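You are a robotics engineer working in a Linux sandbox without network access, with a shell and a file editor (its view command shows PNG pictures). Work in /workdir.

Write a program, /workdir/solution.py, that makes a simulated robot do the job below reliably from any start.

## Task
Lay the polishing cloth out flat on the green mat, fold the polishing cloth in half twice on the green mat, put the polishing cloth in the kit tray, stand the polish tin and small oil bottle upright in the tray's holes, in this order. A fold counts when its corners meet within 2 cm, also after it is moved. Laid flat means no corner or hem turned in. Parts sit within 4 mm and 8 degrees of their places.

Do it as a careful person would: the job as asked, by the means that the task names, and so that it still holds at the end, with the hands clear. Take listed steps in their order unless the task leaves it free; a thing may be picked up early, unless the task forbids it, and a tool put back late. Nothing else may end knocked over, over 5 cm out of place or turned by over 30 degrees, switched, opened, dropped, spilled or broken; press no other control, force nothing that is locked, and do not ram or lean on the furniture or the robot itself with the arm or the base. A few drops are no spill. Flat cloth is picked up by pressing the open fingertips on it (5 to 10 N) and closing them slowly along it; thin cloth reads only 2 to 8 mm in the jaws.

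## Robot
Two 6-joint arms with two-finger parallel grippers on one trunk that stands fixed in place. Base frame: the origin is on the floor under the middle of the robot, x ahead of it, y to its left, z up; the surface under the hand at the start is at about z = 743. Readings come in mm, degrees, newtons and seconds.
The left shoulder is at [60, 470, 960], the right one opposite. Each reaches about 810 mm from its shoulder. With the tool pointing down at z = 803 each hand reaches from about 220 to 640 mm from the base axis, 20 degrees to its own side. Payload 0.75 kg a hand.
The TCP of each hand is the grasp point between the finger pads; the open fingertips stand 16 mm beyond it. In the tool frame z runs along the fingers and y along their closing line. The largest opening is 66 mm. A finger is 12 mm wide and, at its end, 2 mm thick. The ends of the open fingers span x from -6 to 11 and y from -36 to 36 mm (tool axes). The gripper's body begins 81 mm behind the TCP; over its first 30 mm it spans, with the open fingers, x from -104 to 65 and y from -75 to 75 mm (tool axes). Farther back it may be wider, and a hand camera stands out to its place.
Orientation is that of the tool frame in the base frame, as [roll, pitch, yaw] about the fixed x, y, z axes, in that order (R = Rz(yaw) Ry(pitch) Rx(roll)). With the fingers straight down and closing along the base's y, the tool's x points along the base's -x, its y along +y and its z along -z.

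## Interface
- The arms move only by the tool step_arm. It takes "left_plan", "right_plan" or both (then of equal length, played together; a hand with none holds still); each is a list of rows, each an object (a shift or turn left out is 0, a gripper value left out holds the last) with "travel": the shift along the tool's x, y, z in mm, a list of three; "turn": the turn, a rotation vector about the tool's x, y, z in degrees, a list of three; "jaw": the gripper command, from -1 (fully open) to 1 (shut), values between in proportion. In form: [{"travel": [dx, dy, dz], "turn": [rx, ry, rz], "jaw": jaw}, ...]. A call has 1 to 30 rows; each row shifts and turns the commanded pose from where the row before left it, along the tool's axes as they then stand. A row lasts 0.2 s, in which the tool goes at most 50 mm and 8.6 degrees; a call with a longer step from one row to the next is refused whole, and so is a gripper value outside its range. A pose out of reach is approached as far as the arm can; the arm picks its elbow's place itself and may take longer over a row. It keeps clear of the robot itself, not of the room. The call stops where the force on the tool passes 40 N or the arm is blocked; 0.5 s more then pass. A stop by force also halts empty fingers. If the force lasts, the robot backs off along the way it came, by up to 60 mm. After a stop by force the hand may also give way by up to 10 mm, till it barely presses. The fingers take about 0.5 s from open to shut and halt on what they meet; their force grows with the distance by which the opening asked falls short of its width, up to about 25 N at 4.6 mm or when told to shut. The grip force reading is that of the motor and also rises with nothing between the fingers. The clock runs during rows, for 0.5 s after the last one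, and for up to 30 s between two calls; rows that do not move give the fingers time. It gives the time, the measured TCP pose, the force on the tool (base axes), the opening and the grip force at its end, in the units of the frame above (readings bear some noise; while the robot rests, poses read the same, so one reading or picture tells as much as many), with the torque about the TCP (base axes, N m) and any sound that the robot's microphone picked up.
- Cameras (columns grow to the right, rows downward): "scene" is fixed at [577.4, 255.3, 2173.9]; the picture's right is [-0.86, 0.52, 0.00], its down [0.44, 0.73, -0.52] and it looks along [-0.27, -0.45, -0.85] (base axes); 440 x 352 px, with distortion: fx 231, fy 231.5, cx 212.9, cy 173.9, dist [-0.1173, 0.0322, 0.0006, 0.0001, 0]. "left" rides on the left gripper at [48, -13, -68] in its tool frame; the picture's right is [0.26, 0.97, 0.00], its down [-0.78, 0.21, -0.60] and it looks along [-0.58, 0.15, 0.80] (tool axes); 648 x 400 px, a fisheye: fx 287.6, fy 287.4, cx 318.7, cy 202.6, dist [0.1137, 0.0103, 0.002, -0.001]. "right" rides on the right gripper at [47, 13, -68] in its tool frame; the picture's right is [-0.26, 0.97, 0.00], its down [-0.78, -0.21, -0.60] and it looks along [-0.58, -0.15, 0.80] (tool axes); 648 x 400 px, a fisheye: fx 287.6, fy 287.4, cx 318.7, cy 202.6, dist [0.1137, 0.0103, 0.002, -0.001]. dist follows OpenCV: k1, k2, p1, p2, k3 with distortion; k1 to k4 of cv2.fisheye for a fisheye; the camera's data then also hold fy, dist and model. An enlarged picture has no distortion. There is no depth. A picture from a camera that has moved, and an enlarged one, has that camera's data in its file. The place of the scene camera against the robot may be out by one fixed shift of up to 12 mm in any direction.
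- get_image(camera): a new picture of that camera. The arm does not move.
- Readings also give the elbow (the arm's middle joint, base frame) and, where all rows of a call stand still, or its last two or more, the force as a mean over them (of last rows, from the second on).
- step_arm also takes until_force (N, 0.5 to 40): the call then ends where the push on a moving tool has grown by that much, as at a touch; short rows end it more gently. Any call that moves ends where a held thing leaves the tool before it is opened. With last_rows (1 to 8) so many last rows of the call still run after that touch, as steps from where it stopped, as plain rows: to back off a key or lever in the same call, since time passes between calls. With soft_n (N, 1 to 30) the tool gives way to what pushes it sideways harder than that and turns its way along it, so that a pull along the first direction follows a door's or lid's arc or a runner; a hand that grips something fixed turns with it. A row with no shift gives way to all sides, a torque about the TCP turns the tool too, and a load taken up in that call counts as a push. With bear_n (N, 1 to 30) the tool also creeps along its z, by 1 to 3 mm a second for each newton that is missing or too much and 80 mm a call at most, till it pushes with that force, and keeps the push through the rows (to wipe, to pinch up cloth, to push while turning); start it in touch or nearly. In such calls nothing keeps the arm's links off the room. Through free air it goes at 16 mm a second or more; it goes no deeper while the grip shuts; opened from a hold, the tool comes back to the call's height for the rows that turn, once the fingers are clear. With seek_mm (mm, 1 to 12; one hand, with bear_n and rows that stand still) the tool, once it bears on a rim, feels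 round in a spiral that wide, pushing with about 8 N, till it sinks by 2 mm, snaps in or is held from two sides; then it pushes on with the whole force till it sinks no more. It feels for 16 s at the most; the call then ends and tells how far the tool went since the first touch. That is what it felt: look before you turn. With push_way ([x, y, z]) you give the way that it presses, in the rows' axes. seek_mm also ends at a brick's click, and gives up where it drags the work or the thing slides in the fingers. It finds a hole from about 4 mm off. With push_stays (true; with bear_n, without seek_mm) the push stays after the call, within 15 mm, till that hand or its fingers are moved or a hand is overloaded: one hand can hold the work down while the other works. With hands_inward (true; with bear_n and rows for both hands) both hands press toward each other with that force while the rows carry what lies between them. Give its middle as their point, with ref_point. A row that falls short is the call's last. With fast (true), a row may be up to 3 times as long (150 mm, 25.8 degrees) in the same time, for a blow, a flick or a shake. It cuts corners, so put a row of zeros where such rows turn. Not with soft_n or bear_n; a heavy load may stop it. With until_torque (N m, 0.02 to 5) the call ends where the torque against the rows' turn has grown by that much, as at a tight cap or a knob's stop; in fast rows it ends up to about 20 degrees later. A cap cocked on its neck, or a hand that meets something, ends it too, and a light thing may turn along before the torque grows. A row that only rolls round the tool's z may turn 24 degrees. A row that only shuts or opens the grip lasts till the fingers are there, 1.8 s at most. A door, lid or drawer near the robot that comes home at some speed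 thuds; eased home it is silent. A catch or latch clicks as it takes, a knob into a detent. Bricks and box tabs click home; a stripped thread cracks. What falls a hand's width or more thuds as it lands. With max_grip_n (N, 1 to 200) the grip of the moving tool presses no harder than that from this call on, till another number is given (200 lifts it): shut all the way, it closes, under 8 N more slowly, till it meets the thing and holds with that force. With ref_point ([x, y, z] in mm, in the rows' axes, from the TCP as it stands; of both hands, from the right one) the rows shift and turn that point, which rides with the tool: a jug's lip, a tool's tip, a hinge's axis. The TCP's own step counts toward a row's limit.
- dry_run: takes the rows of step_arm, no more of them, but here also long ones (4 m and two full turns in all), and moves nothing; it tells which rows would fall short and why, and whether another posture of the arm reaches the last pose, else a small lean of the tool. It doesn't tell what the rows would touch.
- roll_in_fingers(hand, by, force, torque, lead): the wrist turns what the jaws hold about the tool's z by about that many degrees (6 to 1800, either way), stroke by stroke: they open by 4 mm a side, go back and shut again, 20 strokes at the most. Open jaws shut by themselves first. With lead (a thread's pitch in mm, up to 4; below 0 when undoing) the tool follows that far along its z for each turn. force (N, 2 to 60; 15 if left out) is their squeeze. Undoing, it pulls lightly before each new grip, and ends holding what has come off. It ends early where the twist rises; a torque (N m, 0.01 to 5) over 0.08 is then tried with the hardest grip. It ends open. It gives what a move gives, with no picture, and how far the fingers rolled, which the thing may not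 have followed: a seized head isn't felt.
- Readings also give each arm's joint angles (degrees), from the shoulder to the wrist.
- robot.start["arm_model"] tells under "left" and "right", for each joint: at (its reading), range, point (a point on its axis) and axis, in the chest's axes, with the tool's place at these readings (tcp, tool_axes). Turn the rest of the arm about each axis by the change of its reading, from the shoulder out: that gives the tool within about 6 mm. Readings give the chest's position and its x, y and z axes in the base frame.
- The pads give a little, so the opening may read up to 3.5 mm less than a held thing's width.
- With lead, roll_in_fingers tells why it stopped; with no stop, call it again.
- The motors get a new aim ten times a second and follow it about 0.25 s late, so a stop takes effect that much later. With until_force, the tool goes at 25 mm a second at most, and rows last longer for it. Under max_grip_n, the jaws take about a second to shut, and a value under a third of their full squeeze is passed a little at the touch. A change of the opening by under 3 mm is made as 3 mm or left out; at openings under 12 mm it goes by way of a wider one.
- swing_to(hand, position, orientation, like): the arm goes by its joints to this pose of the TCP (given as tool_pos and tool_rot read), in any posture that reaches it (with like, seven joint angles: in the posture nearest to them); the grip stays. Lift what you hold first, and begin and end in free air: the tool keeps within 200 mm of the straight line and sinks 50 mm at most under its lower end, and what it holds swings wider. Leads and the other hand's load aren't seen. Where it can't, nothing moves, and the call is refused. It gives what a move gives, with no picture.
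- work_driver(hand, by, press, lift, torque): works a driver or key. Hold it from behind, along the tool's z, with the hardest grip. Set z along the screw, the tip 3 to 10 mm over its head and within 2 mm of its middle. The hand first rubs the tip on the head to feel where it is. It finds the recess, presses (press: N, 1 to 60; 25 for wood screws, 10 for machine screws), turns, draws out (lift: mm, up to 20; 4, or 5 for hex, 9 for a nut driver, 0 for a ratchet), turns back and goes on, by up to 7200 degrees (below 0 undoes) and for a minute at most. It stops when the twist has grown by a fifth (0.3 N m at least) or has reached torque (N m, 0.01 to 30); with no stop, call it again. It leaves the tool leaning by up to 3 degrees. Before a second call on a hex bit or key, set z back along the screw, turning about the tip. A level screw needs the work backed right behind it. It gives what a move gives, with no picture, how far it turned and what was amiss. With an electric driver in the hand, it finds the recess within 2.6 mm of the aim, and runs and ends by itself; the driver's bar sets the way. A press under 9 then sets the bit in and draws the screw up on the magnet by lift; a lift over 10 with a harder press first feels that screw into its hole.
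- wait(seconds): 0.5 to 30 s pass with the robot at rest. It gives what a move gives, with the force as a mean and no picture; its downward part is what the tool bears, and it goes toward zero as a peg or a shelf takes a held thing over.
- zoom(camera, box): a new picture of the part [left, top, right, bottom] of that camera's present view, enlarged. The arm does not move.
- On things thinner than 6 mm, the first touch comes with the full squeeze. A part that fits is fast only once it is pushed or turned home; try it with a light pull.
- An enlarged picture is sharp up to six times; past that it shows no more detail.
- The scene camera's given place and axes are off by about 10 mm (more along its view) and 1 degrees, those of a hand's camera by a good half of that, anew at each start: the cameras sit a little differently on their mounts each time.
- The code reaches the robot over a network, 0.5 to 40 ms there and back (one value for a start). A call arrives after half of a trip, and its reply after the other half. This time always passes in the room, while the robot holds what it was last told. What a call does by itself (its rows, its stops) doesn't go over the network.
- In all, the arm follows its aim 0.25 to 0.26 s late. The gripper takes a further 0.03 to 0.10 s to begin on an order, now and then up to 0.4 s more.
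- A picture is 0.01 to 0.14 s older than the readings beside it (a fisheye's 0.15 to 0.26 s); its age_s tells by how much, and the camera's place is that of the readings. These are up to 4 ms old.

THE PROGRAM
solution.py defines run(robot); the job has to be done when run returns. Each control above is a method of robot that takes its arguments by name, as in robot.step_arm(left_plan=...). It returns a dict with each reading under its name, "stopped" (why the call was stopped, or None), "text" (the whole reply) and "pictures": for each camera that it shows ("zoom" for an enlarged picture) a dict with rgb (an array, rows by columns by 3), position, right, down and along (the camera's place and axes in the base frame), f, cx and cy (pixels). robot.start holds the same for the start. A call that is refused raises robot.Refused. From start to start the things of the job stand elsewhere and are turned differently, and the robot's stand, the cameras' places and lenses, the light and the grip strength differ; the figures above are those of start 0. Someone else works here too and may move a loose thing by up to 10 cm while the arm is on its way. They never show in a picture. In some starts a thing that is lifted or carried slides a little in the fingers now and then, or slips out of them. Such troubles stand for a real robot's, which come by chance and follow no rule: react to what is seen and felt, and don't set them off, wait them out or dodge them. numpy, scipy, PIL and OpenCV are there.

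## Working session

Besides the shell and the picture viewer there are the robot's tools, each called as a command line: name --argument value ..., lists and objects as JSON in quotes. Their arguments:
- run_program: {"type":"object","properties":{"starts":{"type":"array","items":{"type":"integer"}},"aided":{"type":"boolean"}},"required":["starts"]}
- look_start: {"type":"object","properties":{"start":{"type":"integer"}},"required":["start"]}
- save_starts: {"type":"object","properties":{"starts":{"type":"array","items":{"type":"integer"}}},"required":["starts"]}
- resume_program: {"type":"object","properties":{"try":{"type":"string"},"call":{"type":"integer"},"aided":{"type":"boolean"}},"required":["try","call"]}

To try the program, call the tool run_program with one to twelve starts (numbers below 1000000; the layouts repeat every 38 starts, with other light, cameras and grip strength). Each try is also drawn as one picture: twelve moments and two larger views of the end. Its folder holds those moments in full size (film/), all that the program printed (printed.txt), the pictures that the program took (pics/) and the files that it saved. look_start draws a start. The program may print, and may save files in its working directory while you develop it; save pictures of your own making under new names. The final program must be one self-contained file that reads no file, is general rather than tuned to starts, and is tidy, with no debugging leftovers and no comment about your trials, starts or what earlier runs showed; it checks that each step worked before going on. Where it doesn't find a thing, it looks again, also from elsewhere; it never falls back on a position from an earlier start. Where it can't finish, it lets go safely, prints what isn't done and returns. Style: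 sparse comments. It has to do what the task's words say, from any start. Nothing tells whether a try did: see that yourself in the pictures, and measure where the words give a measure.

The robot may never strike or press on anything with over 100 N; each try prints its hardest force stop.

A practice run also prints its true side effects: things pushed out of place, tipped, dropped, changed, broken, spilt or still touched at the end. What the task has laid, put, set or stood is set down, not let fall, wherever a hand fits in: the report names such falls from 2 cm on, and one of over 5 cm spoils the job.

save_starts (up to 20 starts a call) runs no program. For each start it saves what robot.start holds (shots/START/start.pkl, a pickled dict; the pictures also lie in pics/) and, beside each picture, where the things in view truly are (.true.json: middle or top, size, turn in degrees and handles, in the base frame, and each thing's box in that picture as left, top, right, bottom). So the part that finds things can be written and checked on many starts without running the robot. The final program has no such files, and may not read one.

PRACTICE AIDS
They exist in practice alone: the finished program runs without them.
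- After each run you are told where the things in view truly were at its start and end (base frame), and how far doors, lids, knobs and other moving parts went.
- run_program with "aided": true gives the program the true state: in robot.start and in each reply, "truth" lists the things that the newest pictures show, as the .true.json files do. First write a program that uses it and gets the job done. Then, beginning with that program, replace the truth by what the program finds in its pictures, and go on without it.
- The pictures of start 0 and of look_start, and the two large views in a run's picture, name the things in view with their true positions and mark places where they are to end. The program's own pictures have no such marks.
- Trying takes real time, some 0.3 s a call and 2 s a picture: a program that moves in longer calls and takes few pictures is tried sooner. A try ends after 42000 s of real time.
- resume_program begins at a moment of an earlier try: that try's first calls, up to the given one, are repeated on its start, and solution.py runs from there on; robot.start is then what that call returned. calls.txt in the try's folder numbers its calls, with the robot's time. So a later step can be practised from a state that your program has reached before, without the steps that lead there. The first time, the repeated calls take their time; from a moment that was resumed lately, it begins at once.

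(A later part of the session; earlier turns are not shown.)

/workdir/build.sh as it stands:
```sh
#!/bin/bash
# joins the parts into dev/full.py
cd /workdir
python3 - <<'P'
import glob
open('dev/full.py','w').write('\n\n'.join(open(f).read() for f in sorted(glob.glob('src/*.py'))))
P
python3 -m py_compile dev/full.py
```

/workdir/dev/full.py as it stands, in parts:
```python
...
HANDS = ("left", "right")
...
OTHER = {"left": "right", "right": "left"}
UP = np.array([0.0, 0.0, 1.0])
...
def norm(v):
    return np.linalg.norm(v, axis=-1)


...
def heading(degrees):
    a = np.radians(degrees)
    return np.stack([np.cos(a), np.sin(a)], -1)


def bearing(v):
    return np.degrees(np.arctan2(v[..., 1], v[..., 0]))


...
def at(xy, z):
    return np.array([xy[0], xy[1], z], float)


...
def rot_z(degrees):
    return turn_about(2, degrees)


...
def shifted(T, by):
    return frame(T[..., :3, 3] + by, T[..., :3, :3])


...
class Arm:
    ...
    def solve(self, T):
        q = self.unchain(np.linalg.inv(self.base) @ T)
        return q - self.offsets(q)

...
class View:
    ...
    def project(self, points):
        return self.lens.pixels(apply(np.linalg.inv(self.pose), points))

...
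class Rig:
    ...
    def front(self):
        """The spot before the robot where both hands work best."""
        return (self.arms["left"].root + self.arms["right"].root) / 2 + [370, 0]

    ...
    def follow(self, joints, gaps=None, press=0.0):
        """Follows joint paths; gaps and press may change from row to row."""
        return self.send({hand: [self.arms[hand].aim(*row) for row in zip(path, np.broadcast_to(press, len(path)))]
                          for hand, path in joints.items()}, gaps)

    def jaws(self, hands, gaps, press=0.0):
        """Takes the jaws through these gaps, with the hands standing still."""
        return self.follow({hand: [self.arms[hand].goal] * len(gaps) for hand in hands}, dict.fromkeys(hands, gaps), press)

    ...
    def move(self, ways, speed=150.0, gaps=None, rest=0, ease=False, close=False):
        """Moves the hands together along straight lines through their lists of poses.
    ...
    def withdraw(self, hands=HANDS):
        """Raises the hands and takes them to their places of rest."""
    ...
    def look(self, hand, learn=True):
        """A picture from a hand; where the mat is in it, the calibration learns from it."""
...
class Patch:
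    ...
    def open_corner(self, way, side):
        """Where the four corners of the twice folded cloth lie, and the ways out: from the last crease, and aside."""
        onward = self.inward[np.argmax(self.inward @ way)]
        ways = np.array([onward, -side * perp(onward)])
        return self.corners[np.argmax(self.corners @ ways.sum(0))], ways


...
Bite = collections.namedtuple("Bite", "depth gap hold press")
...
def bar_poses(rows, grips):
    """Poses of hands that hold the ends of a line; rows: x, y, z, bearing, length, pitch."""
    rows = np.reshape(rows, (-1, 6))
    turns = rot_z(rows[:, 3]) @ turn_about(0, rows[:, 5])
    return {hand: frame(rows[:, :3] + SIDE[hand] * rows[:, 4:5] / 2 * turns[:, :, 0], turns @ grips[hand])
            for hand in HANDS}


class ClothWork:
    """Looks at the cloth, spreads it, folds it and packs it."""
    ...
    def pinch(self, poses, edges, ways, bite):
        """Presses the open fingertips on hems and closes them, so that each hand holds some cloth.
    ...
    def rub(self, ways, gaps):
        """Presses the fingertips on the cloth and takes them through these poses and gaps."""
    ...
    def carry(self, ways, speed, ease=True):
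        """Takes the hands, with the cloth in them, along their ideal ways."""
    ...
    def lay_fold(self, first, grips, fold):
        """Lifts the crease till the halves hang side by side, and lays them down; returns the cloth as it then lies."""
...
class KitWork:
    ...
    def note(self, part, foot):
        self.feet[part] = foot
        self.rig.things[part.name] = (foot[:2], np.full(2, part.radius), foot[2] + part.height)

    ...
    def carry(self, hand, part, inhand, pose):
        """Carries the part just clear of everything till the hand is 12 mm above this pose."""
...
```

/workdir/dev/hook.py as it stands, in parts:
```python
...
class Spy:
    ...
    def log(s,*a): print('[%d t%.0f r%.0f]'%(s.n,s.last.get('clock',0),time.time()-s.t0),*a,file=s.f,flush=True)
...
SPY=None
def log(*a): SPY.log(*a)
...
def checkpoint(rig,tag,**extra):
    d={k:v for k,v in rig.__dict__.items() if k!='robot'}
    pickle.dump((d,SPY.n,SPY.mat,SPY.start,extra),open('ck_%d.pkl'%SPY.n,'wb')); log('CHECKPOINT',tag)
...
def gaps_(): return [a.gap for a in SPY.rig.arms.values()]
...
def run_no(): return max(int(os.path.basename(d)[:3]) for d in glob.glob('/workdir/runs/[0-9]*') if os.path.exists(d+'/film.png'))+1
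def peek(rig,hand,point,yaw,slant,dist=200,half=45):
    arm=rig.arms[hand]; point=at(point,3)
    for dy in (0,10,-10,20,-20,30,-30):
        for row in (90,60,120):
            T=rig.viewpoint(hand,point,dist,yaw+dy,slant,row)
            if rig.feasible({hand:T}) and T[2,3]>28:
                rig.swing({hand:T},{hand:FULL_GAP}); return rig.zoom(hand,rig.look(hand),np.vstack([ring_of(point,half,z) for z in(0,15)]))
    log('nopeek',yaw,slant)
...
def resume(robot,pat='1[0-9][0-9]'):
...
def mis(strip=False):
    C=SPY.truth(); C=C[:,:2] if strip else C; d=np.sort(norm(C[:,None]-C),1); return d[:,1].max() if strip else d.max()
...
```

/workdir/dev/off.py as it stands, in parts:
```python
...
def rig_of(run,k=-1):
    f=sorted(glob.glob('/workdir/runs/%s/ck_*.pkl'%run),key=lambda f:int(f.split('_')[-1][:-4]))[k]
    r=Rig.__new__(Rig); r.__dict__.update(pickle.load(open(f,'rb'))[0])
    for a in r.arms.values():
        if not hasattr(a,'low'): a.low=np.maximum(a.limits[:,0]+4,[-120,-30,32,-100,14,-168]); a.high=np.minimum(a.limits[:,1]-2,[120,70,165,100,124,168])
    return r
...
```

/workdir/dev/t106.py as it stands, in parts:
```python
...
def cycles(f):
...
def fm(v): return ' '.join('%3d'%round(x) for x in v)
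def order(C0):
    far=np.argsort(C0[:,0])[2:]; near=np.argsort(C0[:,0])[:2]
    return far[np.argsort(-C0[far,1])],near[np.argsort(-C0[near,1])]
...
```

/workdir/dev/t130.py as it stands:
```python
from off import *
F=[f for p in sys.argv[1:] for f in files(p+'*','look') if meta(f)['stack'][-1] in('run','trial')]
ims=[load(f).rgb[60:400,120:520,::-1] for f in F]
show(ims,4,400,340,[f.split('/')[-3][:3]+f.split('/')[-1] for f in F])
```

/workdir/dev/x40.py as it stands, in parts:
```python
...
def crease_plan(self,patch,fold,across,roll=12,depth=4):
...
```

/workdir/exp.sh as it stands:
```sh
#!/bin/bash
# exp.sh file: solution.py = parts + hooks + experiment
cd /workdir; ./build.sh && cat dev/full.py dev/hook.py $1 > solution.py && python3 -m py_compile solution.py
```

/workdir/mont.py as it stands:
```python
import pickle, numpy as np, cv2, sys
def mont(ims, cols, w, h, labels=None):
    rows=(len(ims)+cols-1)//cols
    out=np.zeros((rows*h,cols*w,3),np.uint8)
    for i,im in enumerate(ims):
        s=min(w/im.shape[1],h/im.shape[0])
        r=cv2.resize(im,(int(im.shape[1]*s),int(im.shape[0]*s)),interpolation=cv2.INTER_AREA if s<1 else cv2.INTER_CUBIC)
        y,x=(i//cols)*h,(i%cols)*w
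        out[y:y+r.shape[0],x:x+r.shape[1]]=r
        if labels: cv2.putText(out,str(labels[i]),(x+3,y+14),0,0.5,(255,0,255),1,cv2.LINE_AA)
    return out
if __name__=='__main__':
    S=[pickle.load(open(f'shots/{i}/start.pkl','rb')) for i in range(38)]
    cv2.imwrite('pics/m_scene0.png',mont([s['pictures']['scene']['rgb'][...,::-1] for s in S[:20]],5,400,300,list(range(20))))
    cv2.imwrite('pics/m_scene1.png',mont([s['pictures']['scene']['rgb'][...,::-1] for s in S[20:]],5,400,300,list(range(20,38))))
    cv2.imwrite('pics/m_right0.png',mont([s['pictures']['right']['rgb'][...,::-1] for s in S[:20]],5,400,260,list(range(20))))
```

View /workdir/pics/a.png

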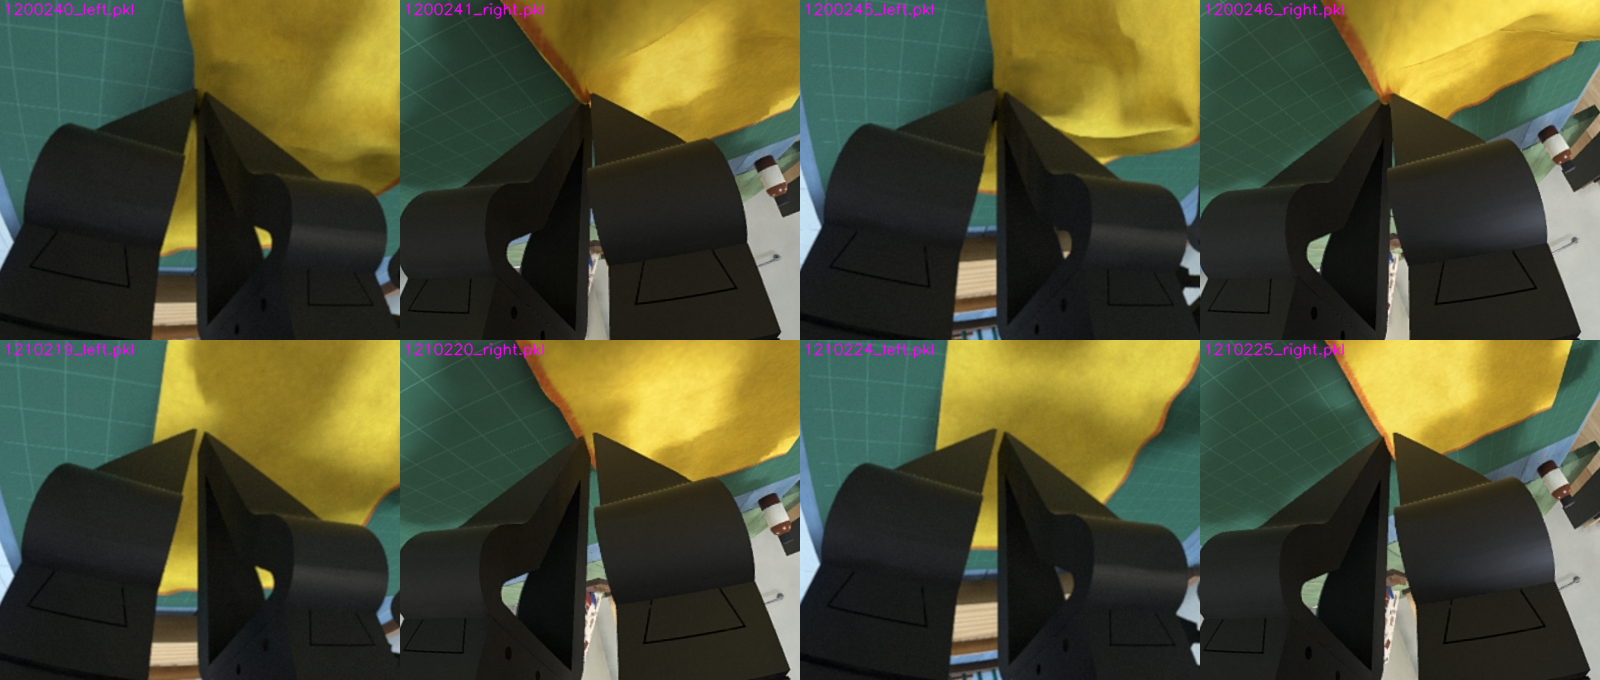

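```bash
cd /workdir; grep -h CHECKP runs/119*/log.txt; cat dev/x40.py > dev/e41.py; cat >> dev/e41.py <<'E'
@guarded
def run(robot):
    global SNAP
    SNAP=False
    rig=resume(robot); W=ClothWork(rig); P=SPY.extra['P']; far=HANDS[int(W.side>0)]
    f=W.folds[1]._replace(bite=Bite(5,30,0,3.5),lead=0); W.PITCH=-35
    plan=crease_plan(W,P,f,[],8,4)
    if '118' in SPY.ck:
        w=at(plan[2][far][0],0); rig.withdraw([OTHER[far]])
        W.rub({far:np.array([shifted(plan[0][far],s*w) for s in np.r_[8:24:7j,24]])},np.full(8,30)); rig.look(far,False); note('rubbed')
        fe=W.find_edge
    W.pinch(*plan); first=W.bar; print(gaps_())
    g={hand: rot_z(-first[3]) @ T[:3, :3] for hand, T in plan[0].items()}; note('pinched')
    rig.look(far,False)
    W.carry(bar_poses((*first[:2], 65, *first[3:]), g), 70); note('tent')
    for h in HANDS: rig.look(h,False)
    P=W.lay_fold(first,g,f); checkpoint(rig,'packet',P=P); print('M',mis())
E
./exp.sh dev/e41.py
```

```text
[127 t190 r1] CHECKPOINT flat
[156 t232 r91] CHECKPOINT strip
```

resume_program --try "118_start42" --call 203 --aided true

```text
start 42: the program ran to its end; ended at 385 s after 45 calls; force stops 0; side effects: none; picture: runs/122_start42/film.png
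truly, at the start (base frame, mm): polishing cloth middle [576.0, -12.0, 758.0], its own corners [[541.0, 92.0, 748.0], [565.0, -12.0, 744.0], [678.0, -125.0, 745.0], [504.0, 33.0, 744.0]], 26% lying open; green mat top [493.0, -19.0, 743.0], turned -90.0 degrees; kit tray top [414.0, -404.0, 745.0], turned -90.0 degrees; polish tin middle [419.0, 273.0, 754.0], turned 114.0 degrees; small oil bottle middle [293.0, 301.0, 777.0], turned 128.0 degrees; kit tray middle [453.0, -404.0, 755.0], turned -90.0 degrees
truly, at the end (base frame, mm): polishing cloth middle [441.0, -2.0, 751.0], its own corners [[537.0, -79.0, 746.0], [529.0, -83.0, 744.0], [518.0, 3.0, 744.0], [549.0, 50.0, 753.0]], 32% lying open; green mat top [493.0, -19.0, 743.0], turned -90.0 degrees; kit tray top [414.0, -404.0, 745.0], turned -90.0 degrees; polish tin middle [419.0, 273.0, 754.0], turned 114.0 degrees; small oil bottle middle [293.0, 301.0, 777.0], turned 128.0 degrees; kit tray middle [453.0, -404.0, 755.0], turned -90.0 degrees
[2.8, 2.1]
M 134.7961423780369
```

resume_program --try "119_start70" --call 156 --aided true

```text
start 70: the program ran to its end; ended at 304 s after 51 calls; force stops 0; side effects: none; picture: runs/123_start70/film.png
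truly, at the start (base frame, mm): polishing cloth middle [403.0, -99.0, 760.0], its own corners [[343.0, -1.0, 744.0], [404.0, -106.0, 744.0], [512.0, -203.0, 744.0], [332.0, -82.0, 746.0]], 25% lying open; green mat top [443.0, -69.0, 743.0], turned -90.0 degrees; kit tray top [364.0, -454.0, 745.0], turned -90.0 degrees; polish tin middle [337.0, 232.0, 754.0], turned 9.0 degrees; small oil bottle middle [486.0, 226.0, 777.0], turned -149.0 degrees; kit tray middle [403.0, -454.0, 755.0], turned -90.0 degrees
truly, at the end (base frame, mm): polishing cloth middle [446.0, 2.0, 752.0], its own corners [[545.0, -58.0, 745.0], [513.0, -105.0, 746.0], [507.0, -10.0, 746.0], [536.0, -4.0, 777.0]], 30% lying open; green mat top [443.0, -69.0, 743.0], turned -90.0 degrees; kit tray top [364.0, -454.0, 745.0], turned -90.0 degrees; polish tin middle [337.0, 232.0, 754.0], turned 9.0 degrees; small oil bottle middle [486.0, 226.0, 777.0], turned -149.0 degrees
[2.0, 1.0]
M 108.1249277456406
```

```bash
cd /workdir/dev; grep -h "find_e\|pinch\|at_\|hang\|STOP" ../runs/12[23]*/log.txt | sed 's/array//g;s/\.0\b//g' | cut -c1-200; python3 t130.py 122 123
```

```text
[214 t332 r22] at_rubbed [[9, 136, 9], [14, -186, 2], [11, -188, 1], [6, 133, 7]]
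[217 t339 r26] find_edge ('left', ([5.1, 0. ]))
[218 t339 r27] find_edge ('right', ([-2.,  0.]))
[224 t349 r63] pinch (None, [2.8, 2.1], [('l', [-143, -28, 4], 0, 36), ('r', [14, -26, 2], 0, 18)], 'W11')
[225 t349 r64] at_pinched [[7, 125, 9], [14, -174, 3], [14, -176, 1], [4, 124, 7]]
[229 t352 r74] at_tent [[15, 107, 7], [11, -156, 3], [10, -157, 1], [8, 108, 7]]
[235 t358 r88] hang [[21, -78, -149], [4, -64, -150], [-13, -7, -185], [56, 10, -182]] dz 0 [2.8, 2.1]
[238 t363 r103] hang [[21, -83, -145], [14, -63, -148], [-39, 2, -179], [12, 61, -175]] dz -2 [2.8, 2.1]
[160 t240 r6] find_edge ('left', ([0.9, 0. ]))
[161 t240 r7] find_edge ('right', ([-1., -0.]))
[170 t253 r34] STOP short  can: row 2 (row 2: the arm would meet the other arm; short by 7 mm and 0 degrees)
[173 t255 r38] find_edge ('left', ([12.1,  0.1]))
[179 t265 r61] pinch (None, [2, 1], [('l', [-96, 30, 4], 0, 36), ('r', [60, 35, 2], 0, 18)], 'W11')
[180 t265 r62] at_pinched [[33, 193, 5], [76, -110, 3], [80, -120, 7], [43, 194, 3]]
[184 t269 r72] at_tent [[31, 180, 5], [78, -86, 3], [75, -106, 7], [40, 180, 3]]
[190 t274 r87] hang [[33, -55, -158], [-16, -84, -129], [-54, -33, -182], [34, -16, -184]] dz -3 [2, 1]
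[193 t280 r105] hang [[20, -48, -161], [-11, -79, -133], [-84, 7, -173], [24, -8, -178]] dz 1 [1.8, 1]
```

View /workdir/pics/a.png

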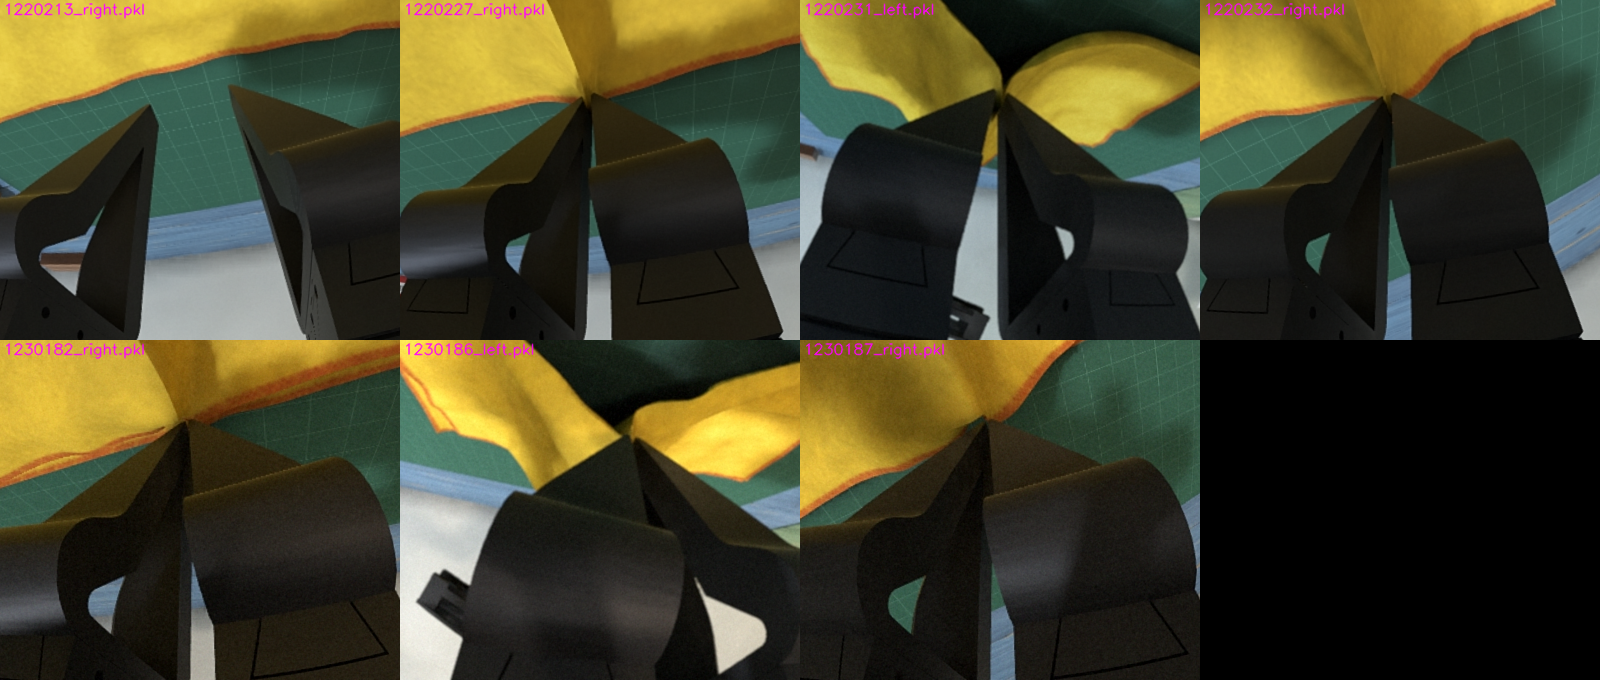

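```bash
cd /workdir/dev; cat > t131.py <<'E'
from t106 import *
R=[]
for f in sorted(sum([glob.glob('/workdir/runs/%s*/log.txt'%p) for p in '109,114,116,117'.split(',')],[])):
    run=f.split('/')[-2]
    for j,c in enumerate(cycles(f)):
        if 'strip' not in c or c['var'][:1]=='B' or len(c['hang'])<2: continue
        C0=c['flat']; A,B=order(C0); C=c.get('at_raw',c['strip']); H=c['hang'][1]
        k=norm(C0[A[0]]-C0[B[1]])-norm(C0[A[1]]-C0[B[0]])
        for s in (0,1): R.append((j,A[s]%2,s,k*(1-2*s),C0[A[s],2],C0[B[s],2],norm((C0[A[s]]-C0[B[s]])[:2])-326,H[A[s],0],H[B[s],0],H[A[s],2],H[B[s],2],C[A[s],2],C[B[s],2]))
R=np.array(R); N='cyc par side k zA zB len hxA hxB hzA hzB sA sB'.split()
print(len(R)); print(N); print(R.mean(0)); print(R.std(0)); print('corr sA',np.corrcoef(R.T)[-2]); print('corr sB',np.corrcoef(R.T)[-1])
for p in (0,1):
    for nm,m in (('first',R[:,0]==0),('later',R[:,0]>0)): r=R[(R[:,1]==p)&m]; print(p,nm,len(r),r.mean(0)[3:], np.percentile(r[:,-2],[25,50,75,90]))
E
python3 t131.py
```

```text
180
['cyc', 'par', 'side', 'k', 'zA', 'zB', 'len', 'hxA', 'hxB', 'hzA', 'hzB', 'sA', 'sB']
[   1.2     0.5     0.5     0.      3.47    4.44   -3.18   11.55   -6.46 -145.26 -150.14    6.26    2.08]
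[ 1.24  0.5   0.5   6.61  3.52  3.7   3.18 10.32  9.24  3.15  4.75  4.54  1.93]
corr sA [ 0.1   0.03 -0.04 -0.19  0.84 -0.05 -0.17  0.5   0.3   0.06 -0.24  1.    0.28]
corr sB [ 0.19 -0.08  0.07  0.04  0.03 -0.25  0.01  0.16  0.26  0.08 -0.02  0.28  1.  ]
0 first 34 [   5.58    2.35    4.76   -1.23    7.62  -10.29 -146.56 -150.29    5.15    1.79] [2.25 4.   7.75 9.  ]
0 later 56 [   4.62    3.14    6.48   -4.22   12.09   -7.91 -145.61 -149.82    6.73    2.5 ] [ 3.   6.  10.  12.5]
1 first 34 [  -5.58    3.91    2.29   -2.32   12.32   -1.91 -145.38 -151.41    6.12    1.47] [ 3.  5.  8. 10.]
1 later 56 [  -4.62    4.2     3.52   -3.84   12.93   -5.43 -144.04 -149.61    6.54    2.2 ] [ 2.    6.    9.25 13.5 ]
```

```bash
cd /workdir; cat >> dev/x40.py <<'E'
STRIDE=[0.4]; LIFT=[20]
def scoop(self, poses, ways, gap, hold, press):
        rig, share = self.rig, np.arange(1, 13) / 12
        strides = {hand: at(STRIDE[0] * gap * T[:2, 1] * np.round(T[:2, 1] @ ways[hand][0]), 0) for hand, T in poses.items()}
        log('strides',[norm(s) for s in strides.values()])
        joints = {hand: self.arms[hand].solve(np.array([shifted(T, k * strides[hand]) for k in share])) for hand, T in poses.items()}
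        rig.jaws(poses, [gap] * 2, [press / 2, press])
        rig.follow(joints, dict.fromkeys(poses, gap + (hold - gap) * share[1::2].repeat(2)), press)
        rig.jaws(poses, [hold] * 3, [press, press, 0])
        rig.move({hand: shifted(T, strides[hand] + LIFT[0] * UP) for hand, T in poses.items()}, 60, close=True)
ClothWork.scoop=scoop
def up(rig,d,hands=HANDS,speed=60): return rig.move({h:shifted(rig.arms[h].target,d*UP if np.isscalar(d) else d) for h in hands},speed,close=True)
E
cat dev/x40.py > dev/e42.py; cat >> dev/e42.py <<'E'
@guarded
def run(robot):
    global SNAP
    SNAP=False
    rig=resume(robot); W=ClothWork(rig); P=SPY.extra['P']; far=HANDS[int(W.side>0)]; near=OTHER[far]
    f=W.folds[1]._replace(bite=Bite(5,30,0,3.5),lead=0); W.PITCH=-35
    plan=crease_plan(W,P,f,[],8,7); w=at(plan[2][far][0],0)
    W.pinch(*plan); print(gaps_()); note('pinched')
    if run_no()==124:
        up(rig,25); note('tent'); rig.look(far,False)
        rig.jaws([far],[14,24,24]); up(rig,-25*w,[far]); rig.look(far,False); note('free')
        up(rig,-20*UP,[far]); rig.look(far,False)
        rig.jaws([near],[14,24,24]); up(rig,25*w+20*UP,[near]); rig.look(far,False); note('free2')
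        rig.withdraw(); e=plan[1][far]
        for yaw in (90,130): 
            v=peek(rig,far,e,yaw,55,170,60); cv2.imwrite('peek%d.png'%yaw,v.rgb[...,::-1]) if v else 0
        return
    up(rig,-12); rig.jaws(HANDS,[14,30,60,60]); rig.look(far,False); note('creased')
    rig.move(plan[0],30,close=True); W.scoop(plan[0],plan[2],60,5.2,3.5); print(gaps_()); note('pinched2')
    first=W.bar; g={hand: rot_z(-first[3]) @ T[:3, :3] for hand, T in plan[0].items()}
    rig.look(far,False)
    P=W.lay_fold(first,g,f); checkpoint(rig,'packet',P=P); print('M',mis())
E
./exp.sh dev/e42.py
```

```text
(no output)
```

resume_program --try "118_start42" --call 203 --aided true

```text
start 42: the program ran to its end; ended at 362 s after 41 calls; force stops 0; side effects: none; picture: runs/124_start42/film.png
truly, at the start (base frame, mm): polishing cloth middle [576.0, -12.0, 758.0], its own corners [[541.0, 92.0, 748.0], [565.0, -12.0, 744.0], [678.0, -125.0, 745.0], [504.0, 33.0, 744.0]], 26% lying open; green mat top [493.0, -19.0, 743.0], turned -90.0 degrees; kit tray top [414.0, -404.0, 745.0], turned -90.0 degrees; polish tin middle [419.0, 273.0, 754.0], turned 114.0 degrees; small oil bottle middle [293.0, 301.0, 777.0], turned 128.0 degrees; kit tray middle [453.0, -404.0, 755.0], turned -90.0 degrees
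truly, at the end (base frame, mm): polishing cloth middle [424.0, -44.0, 749.0], its own corners [[504.0, 93.0, 752.0], [505.0, -179.0, 745.0], [503.0, -181.0, 744.0], [502.0, 89.0, 750.0]], 42% lying open; green mat top [493.0, -19.0, 743.0], turned -90.0 degrees; kit tray top [414.0, -404.0, 745.0], turned -90.0 degrees; polish tin middle [419.0, 273.0, 754.0], turned 114.0 degrees; small oil bottle middle [293.0, 301.0, 777.0], turned 128.0 degrees; kit tray middle [453.0, -404.0, 755.0], turned -90.0 degrees; four-slot shelf middle [483.0, 680.0, 746.0], turned -90.0 degrees
[3.0, 3.2]
```

resume_program --try "118_start42" --call 203 --aided true

```text
start 42: the program ran to its end; ended at 389 s after 48 calls; force stops 0; side effects: none; picture: runs/125_start42/film.png
truly, at the start (base frame, mm): polishing cloth middle [576.0, -12.0, 758.0], its own corners [[541.0, 92.0, 748.0], [565.0, -12.0, 744.0], [678.0, -125.0, 745.0], [504.0, 33.0, 744.0]], 26% lying open; green mat top [493.0, -19.0, 743.0], turned -90.0 degrees; kit tray top [414.0, -404.0, 745.0], turned -90.0 degrees; polish tin middle [419.0, 273.0, 754.0], turned 114.0 degrees; small oil bottle middle [293.0, 301.0, 777.0], turned 128.0 degrees; kit tray middle [453.0, -404.0, 755.0], turned -90.0 degrees
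truly, at the end (base frame, mm): polishing cloth middle [444.0, -75.0, 756.0], its own corners [[514.0, -102.0, 760.0], [499.0, -101.0, 750.0], [517.0, -100.0, 746.0], [515.0, -103.0, 754.0]], 16% lying open; green mat top [493.0, -19.0, 743.0], turned -90.0 degrees; kit tray top [414.0, -404.0, 745.0], turned -90.0 degrees; polish tin middle [419.0, 273.0, 754.0], turned 114.0 degrees; small oil bottle middle [293.0, 301.0, 777.0], turned 128.0 degrees; kit tray middle [453.0, -404.0, 755.0], turned -90.0 degrees
[3.0, 3.0]
[4.8, 5.1]
M 18.466185312619388
```

```bash
cd /workdir/dev; grep -h "strides\|pinch\|at_\|hang\|STOP\|nopeek" ../runs/12[45]*/log.txt | sed 's/array//g;s/\.0\b//g' | cut -c1-200; sed -i "s/^show(/for p in sys.argv[1:]:\n  for f in glob.glob('\/workdir\/runs\/%s*\/peek*.png'%p): ims.append(cv2.imread(f)); F.append(f)\nshow(/" t130.py; python3 t130.py 124 125
```

```text
[211 t329 r12] strides [np.float64(0), np.float64(0)]
[215 t336 r66] pinch (None, [3, 3.2], [('l', [-140, -28, 4], 0, 36), ('r', [11, -26, 2], 0, 18)], 'W11')
[216 t336 r66] at_pinched [[9, 124, 9], [15, -172, 2], [14, -173, 1], [7, 121, 7]]
[218 t338 r71] at_tent [[12, 114, 9], [13, -163, 2], [11, -164, 1], [10, 111, 7]]
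[225 t342 r86] at_free [[11, 112, 9], [12, -160, 2], [10, -161, 1], [9, 108, 7]]
[226 t343 r88] STOP short  can: row 1 (row 1: the arm would meet the other arm; short by 11 mm and 0 degrees)
[234 t348 r100] at_free2 [[11, 112, 9], [12, -160, 2], [10, -162, 1], [9, 108, 7]]
[211 t329 r11] strides [np.float64(0), np.float64(0)]
[215 t337 r56] pinch (None, [3, 3], [('l', [-140, -28, 4], 0, 36), ('r', [11, -26, 2], 0, 18)], 'W11')
[216 t337 r56] at_pinched [[12, 123, 9], [13, -173, 2], [12, -174, 1], [10, 120, 7]]
[221 t340 r64] at_creased [[12, 124, 9], [13, -176, 2], [12, -178, 1], [10, 121, 7]]
[222 t341 r67] strides [np.float64(0), np.float64(0)]
[225 t349 r108] STOP step_arm stopped in row 3 (right hand): the held thing left the tool;
[229 t352 r127] at_pinched2 [[15, 101, 9], [14, -148, 3], [15, -149, 1], [14, 99, 7]]
[234 t358 r152] hang [[14, -111, -116], [-24, -103, -117], [0, -107, -128], [2, -105, -120]] dz -3 [4.6, 5.1]
[237 t364 r174] hang [[18, -114, -110], [-23, -103, -114], [0, -109, -125], [2, -107, -115]] dz -6 [4.6, 4.8]
```

View /workdir/pics/a.png

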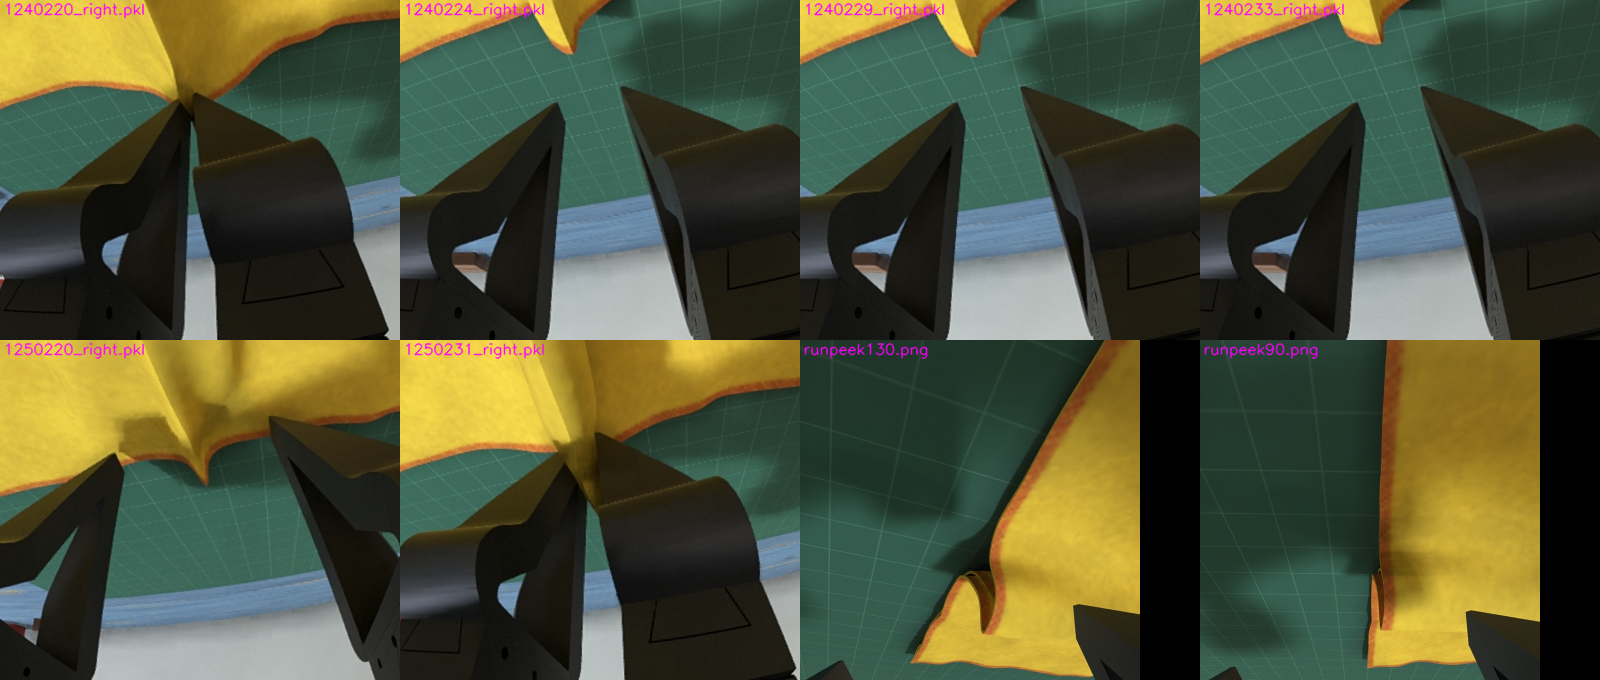

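```bash
cd /workdir; cat >> dev/x40.py <<'E'
def profile(W,P,tag=''):
    rig=W.rig; far=HANDS[int(W.side>0)]; rig.withdraw([OTHER[far]])
    c,ways=P.open_corner(heading(0),W.side); e=c-75*ways[0]
    for slant in (72,66,60):
        v=peek(rig,far,e,bearing(-ways[1]),slant,170,90)
        if v:
            u=v.project(np.array([at(c+25*ways[0],0),at(c-175*ways[0],0),at(e,45),at(e+15*ways[1],0)])); a=np.maximum(u.min(0),0).astype(int); b=u.max(0).astype(int)
            cv2.imwrite('peek%s.png'%tag,v.rgb[a[1]:b[1],a[0]:b[0],::-1]); return
E
cat dev/x40.py > dev/e43.py; cat >> dev/e43.py <<'E'
@guarded
def run(robot):
    rig=resume(robot); W=ClothWork(rig); P=SPY.extra['P']; profile(W,P)
E
./exp.sh dev/e43.py; grep CHECKP runs/125*/log.txt
```

```text
[251 t388 r227] CHECKPOINT packet
```

resume_program --try "125_start42" --call 251 --aided true

```text
start 42: the program ran to its end; ended at 400 s after 6 calls; force stops 0; side effects: none; picture: runs/126_start42/film.png
truly, at the start (base frame, mm): polishing cloth middle [576.0, -12.0, 758.0], its own corners [[541.0, 92.0, 748.0], [565.0, -12.0, 744.0], [678.0, -125.0, 745.0], [504.0, 33.0, 744.0]], 26% lying open; green mat top [493.0, -19.0, 743.0], turned -90.0 degrees; kit tray top [414.0, -404.0, 745.0], turned -90.0 degrees; polish tin middle [419.0, 273.0, 754.0], turned 114.0 degrees; small oil bottle middle [293.0, 301.0, 777.0], turned 128.0 degrees; kit tray middle [453.0, -404.0, 755.0], turned -90.0 degrees
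truly, at the end (base frame, mm): polishing cloth middle [444.0, -75.0, 756.0], its own corners [[514.0, -102.0, 760.0], [499.0, -101.0, 750.0], [517.0, -100.0, 746.0], [515.0, -103.0, 754.0]], 16% lying open; green mat top [493.0, -19.0, 743.0], turned -90.0 degrees; polish tin middle [419.0, 273.0, 754.0], turned 114.0 degrees; small oil bottle middle [293.0, 301.0, 777.0], turned 128.0 degrees; kit tray middle [453.0, -404.0, 755.0], turned -90.0 degrees; four-slot shelf middle [483.0, 680.0, 746.0], turned -90.0 degrees
```

```bash
cd /workdir; python3 -c "
import cv2
a=cv2.imread('runs/126_start42/peek.png'); print(a.shape); cv2.imwrite('pics/a.png',cv2.resize(a,None,fx=2,fy=2,interpolation=cv2.INTER_CUBIC))"
```

```text
(195, 504, 3)
```

View /workdir/pics/a.png

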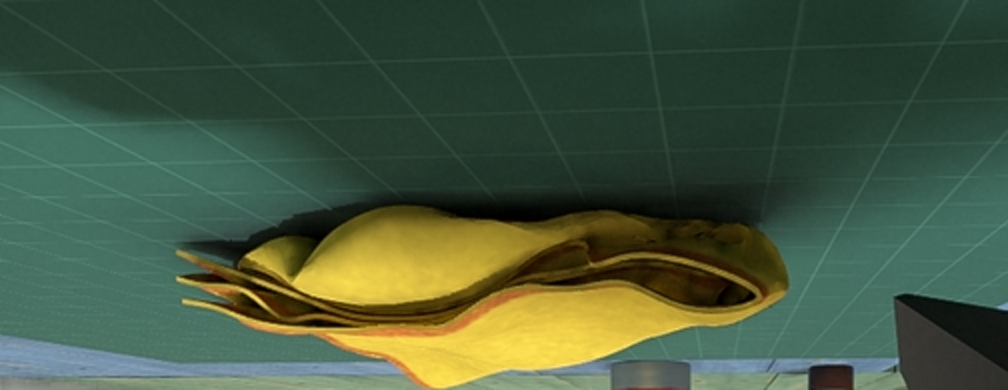

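```bash
cd /workdir/dev; cat > t132.py <<'E'
from t106 import *
for f in sorted(sum([glob.glob('/workdir/runs/%s*/log.txt'%p) for p in '109,114,117'.split(',')],[])):
    run=f.split('/')[-2]
    if not glob.glob(f[:-7]+'ck_*'): continue
    m=1 if rig_of(run).front[1]>0 else -1
    for j,c in enumerate(cycles(f)):
        if 'packet' not in c or c['var'][:1]=='B' or len(c['hang'])<4 or 'H' in c['var'] or 's' in c['var']: continue
        A,B=order(c['flat']); i=int(m>0); L=[A[i],B[i],B[1-i],A[1-i]]; D=c['packet'][L]; E=D[:,:2]-D[:,:2].mean(0); M=norm(D[:,None]-D).max()
        if M>50: continue
        H=c['hang'][3][L]; H0=c['hang'][2][L]
        print('%-8s'%run.replace('start',''),'x',fm(H[:,0]),'y',fm(-m*H[:,1]),'z',fm(-H0[:,2]),'|',fm(-H[:,2]),'| end',fm(E@heading(20*m)),':',fm(D[:,2]),'M%d'%M)
E
python3 t132.py
```

```text
109_0    x -18  -6   5  31 y  71  80  78  80 z 128 137 134 131 | 128 137 135 131 | end -17   6   5   6 :   1   1   3  14 M29
109_10   x  -2   2  10  13 y  84  81  70  88 z 139 137 164 130 | 140 138 165 131 | end  -9  -6  22  -6 :   1   3   1  13 M34
109_10   x -10   2   5   8 y  71  66  70  76 z 136 137 139 127 | 139 140 143 131 | end  -6   2   4   0 :   1   1   1   4 M12
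109_2    x  -8  10  14  13 y  76  65  74  81 z 130 136 140 131 | 131 135 140 128 | end -15   2   8   5 :   1   5   7   8 M23
109_20   x   1  23  18  35 y  92  82  74  74 z 125 131 148 129 | 126 130 148 129 | end -15  -7  16   6 :   1   7   1  10 M35
109_21   x -11  -4   0  15 y  77  74  77  85 z 140 140 143 135 | 139 140 147 133 | end  -9  -2   6   5 :   1   1   2   5 M15
109_25   x  10  16  27  32 y  63  68  76  87 z 130 138 135 129 | 128 138 134 126 | end -17   5   8   4 :   1   1   4   2 M27
109_6    x -19   0   8  27 y  78  71  58  66 z 124 144 140 138 | 131 149 143 140 | end -26   7   9  10 :   1   1   5   5 M39
109_7    x  -2   6   7  31 y  73  77  69  84 z 142 145 141 139 | 138 142 138 134 | end  -8   2   2   3 :   1   2   5  13 M16
114_11   x   2  19  25  46 y  90  84  83  82 z 119 136 135 128 | 122 137 136 127 | end -16   4   7   5 :   1   3   8  16 M26
114_11   x  51  67  62  79 y  82  92  95  88 z 123 130 112 110 | 124 133 115 112 | end -10  10  -1   1 :   8   2   4  10 M21
114_13   x  -2   0  -2  20 y  77  53  69  72 z 139 164 135 134 | 139 164 135 133 | end -13  17  -3  -2 :   1   1   1  12 M37
114_14   x  12  13  19  38 y  82  83  71  79 z 139 138 155 128 | 138 136 155 124 | end  -7  -5  19  -7 :   3   4   1  18 M32
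114_32   x   8  13  25  23 y  73  71  68  73 z 144 140 144 137 | 140 135 141 131 | end  -5  -2   6   0 :   1   1   2   3 M11
114_36   x -16  -4  10  14 y  81  81  77  86 z 133 142 142 127 | 132 142 141 125 | end  -4   3   6  -5 :   1   2   3   8 M13
114_36   x   5  19  16  24 y  71  74  86  92 z 137 147 133 129 | 134 146 129 127 | end  -6   8  -1   0 :   9  10  13  19 M14
114_5    x  -5  -6  17  22 y  81  87  81  88 z 135 139 133 125 | 134 138 134 124 | end  -7   0   6   2 :   1   1  15  14 M22
114_5    x   1 -14  -4   7 y  58  38  69  70 z 139 157 137 139 | 138 157 136 138 | end -13  16  -3  -1 :   6   1   1   5 M38
114_8    x   9  22  18  36 y  89  89  72  85 z 122 122 145 123 | 121 122 145 123 | end -18  -8  22   4 :   2   8   1   3 M46
114_8    x -10 -13  11  19 y  82  80  71  79 z 114 134 128 127 | 112 130 123 124 | end -27   6  10  11 :   6   5   3   9 M41
117_42   x -18   2   7  12 y  82  73  83  88 z 133 149 130 129 | 128 150 128 128 | end -11  12  -3   2 :   2   1   8  10 M27
117_42   x  -4  16   7   5 y  76  51  66  69 z 140 146 143 133 | 144 151 145 136 | end  -8   9   2  -2 :   1  11   4   3 M27
117_45   x -13  -5  19  17 y  82  76  69  76 z 137 138 150 136 | 135 137 150 135 | end  -9  -2  12  -1 :   1   2   7  16 M24
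117_56   x  -6   2  17  15 y  75  63  61  73 z 140 139 142 125 | 138 137 139 121 | end  -4   4   8  -8 :   3   1   3   4 M18
117_64   x  12  15  22  25 y  79  86  70  91 z 142 143 155 139 | 136 137 151 131 | end -10  -4  14   0 :   2   4   2   8 M29
117_64   x  -4  -9  -5  -1 y  75  68  65  67 z 136 149 143 136 | 135 150 144 136 | end -10   6   6  -2 :   4   1   3   6 M20
117_64   x -12 -13  14   6 y  69  72  59  73 z 139 137 151 136 | 140 141 153 136 | end -10  -5  16  -1 :   1   1   8   4 M30
117_66   x  -5  -2   2  25 y  77  75  66  77 z 142 141 156 137 | 142 142 157 134 | end  -7  -4  13  -2 :   1   3   2  16 M21
117_66   x -49 -53 -10  -1 y -27 -33 -92 -85 z 184 184 184 183 | 180 179 180 180 | end  -5  -8   5   8 :   6   1   1  21 M43
117_66   x -10  13  25  36 y  75  73  74  72 z 135 132 133 116 | 135 129 133 114 | end  -4   3   9  -8 :   1   1   9  23 M25
```

```bash
cd /workdir/dev; cut -c1-330 e35.py | sed -n '2,30p;40,43p'; cat > t133.py <<'E'
from off import *
import ast
R=[]
for f in sorted(glob.glob('/workdir/runs/11*/log.txt')):
    for l in open(f):
        if 'TRIAL' in l:
            V,k,g,u,C0,C1,C2=ast.literal_eval(l.split('TRIAL ')[1].replace('np.int64','').replace('np.float64',''))
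            d=(np.array(C1)-C0)[:,:2]@u; e=(np.array(C2)-C0)[:,:2]@u
            R.append([*V.values(),k,g[0],d[0]-d[3],d[0]-d[1],d[2]-d[3],e[0]-e[1],e[2]-e[3]])
R=np.array(R); print(list(V),len(R))
for j in (0,1,2,3,6):
    for v in np.unique(R[:,j]): r=R[R[:,j]==v]; s=r[:,9]+r[:,10]; print(j,v,len(r),np.percentile(s,[10,25,50,75,90]).round(),r[:,8].mean().round())
E
python3 t133.py
```

```text
    rig=self.rig; SPY.get_image(camera='scene'); C=SPY.truth(); m=self.side
    o=np.argsort(C[:,:2]@heading(fold.lengthwise)); F=V['L']; L=F
    def rec(tag,look=False):
        if look: [rig.look(h,False) for h in HANDS]
        SPY.get_image(camera='scene'); l,r=(a.pose[:3,3] for a in rig.arms.values()); D=SPY.truth()[L]; z=D[:,2].copy(); D=D-(l+r)/2; a=D[:,:2]@heading(fold.turn); b=np.abs(D[:,:2]@heading(fold.turn+90))
        f=lambda v:' '.join('%3d'%round(x) for x in v)
        print('%-6s'%tag,'%3d:'%a.mean(),f(a-a.mean()),'|',f(b-b.mean()),'|',f(z),'M%.0f'%norm(D[:,None]-D).max(),gaps_(),[int(np.degrees(np.arcsin(x.pose[:2,2]@heading(fold.turn)))) for x in rig.arms.values()])
    side = np.argmax(patch.inward @ heading(fold.lengthwise))
    lengthwise = perp(unit(patch.inward[side - 1] - patch.inward[side - 3]))
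    edges, ways = ({hand: values[side - 2 + SIDE[hand]] for hand in HANDS} for values in (patch.middles - fold.lead * patch.inward[side], patch.inward[:, None]))
    _, poses = self.best_option({hand: (edges[hand] + fold.bite.depth * ways[hand][0], lengthwise, fold.turn - fold.lengthwise, tilt) for hand, tilt in zip(HANDS, fold.tilts)})
    self.pinch(poses, edges, ways, fold.bite)
    first = self.bar
    grips = {hand: rot_z(-first[3]) @ T[:3, :3] for hand, T in poses.items()}
    rows = [(*fold.centre + (short - CLOTH / 4 + 16) * heading(fold.turn), z, 90 + fold.turn, first[4] + 1, V.get('pitch',-35)) for short, z in V.get('D',self.DESCENT)]
    for row in ((*first[:2], 185, *first[3:]), rows[0]):
        self.carry(bar_poses(row, grips), 90); self.rig.pause(1.01)
    rec('hang',V.get('steps'))
    if V.get('steps'):
        for r in rows[2:]: self.carry(bar_poses(r, grips), 60); rec('z%d'%r[2],r[2]<60)
    else: self.carry(bar_poses(rows[1:], grips), 60)
    self.release(HANDS, -1.5 * heading(fold.turn)); rec('free',V.get('steps'))
def folds_b(W):
    m=W.side; f=W.rig.front
    return Fold(TWO_LAYERS,0,(36,-36),3,f+[0,15-15*m],0)
def layers(ck):
    import re,ast
    run,n=ck.split('/'); flat=last=var=None
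    for l in open('/workdir/runs/%s/log.txt'%run):
@guarded
def run(robot):
    global SNAP
    SNAP=False
['gap', 'hold', 'press', 'depth', 'off', 'tilt'] 48
0 50.0 13 [1. 3. 4. 6. 8.] 44.0
0 58.0 17 [ 0.  1.  2.  4. 10.] 51.0
0 66.0 18 [ 1.  3.  5. 11. 14.] 62.0
1 4.4 18 [ 3.  3.  5. 11. 14.] 57.0
1 5.6 14 [0. 1. 2. 4. 6.] 50.0
1 7.0 16 [ 0.  1.  4.  6. 10.] 52.0
2 1.5 13 [ 1.  3.  5. 10. 13.] 55.0
2 4.0 20 [ 1.  2.  4.  6. 12.] 54.0
2 9.0 15 [ 1.  1.  3.  4. 10.] 51.0
3 12.0 26 [ 0.  2.  4.  7. 11.] 52.0
3 21.0 22 [ 1.  1.  4.  7. 14.] 55.0
6 -2.0 9 [ 1.  1.  4.  5. 10.] 49.0
6 -1.0 6 [2. 2. 3. 3. 5.] 48.0
6 0.0 16 [ 1.  3.  6. 13. 15.] 59.0
6 1.0 6 [ 4.  4.  5.  9. 11.] 54.0
6 2.0 11 [0. 1. 3. 4. 8.] 52.0
```

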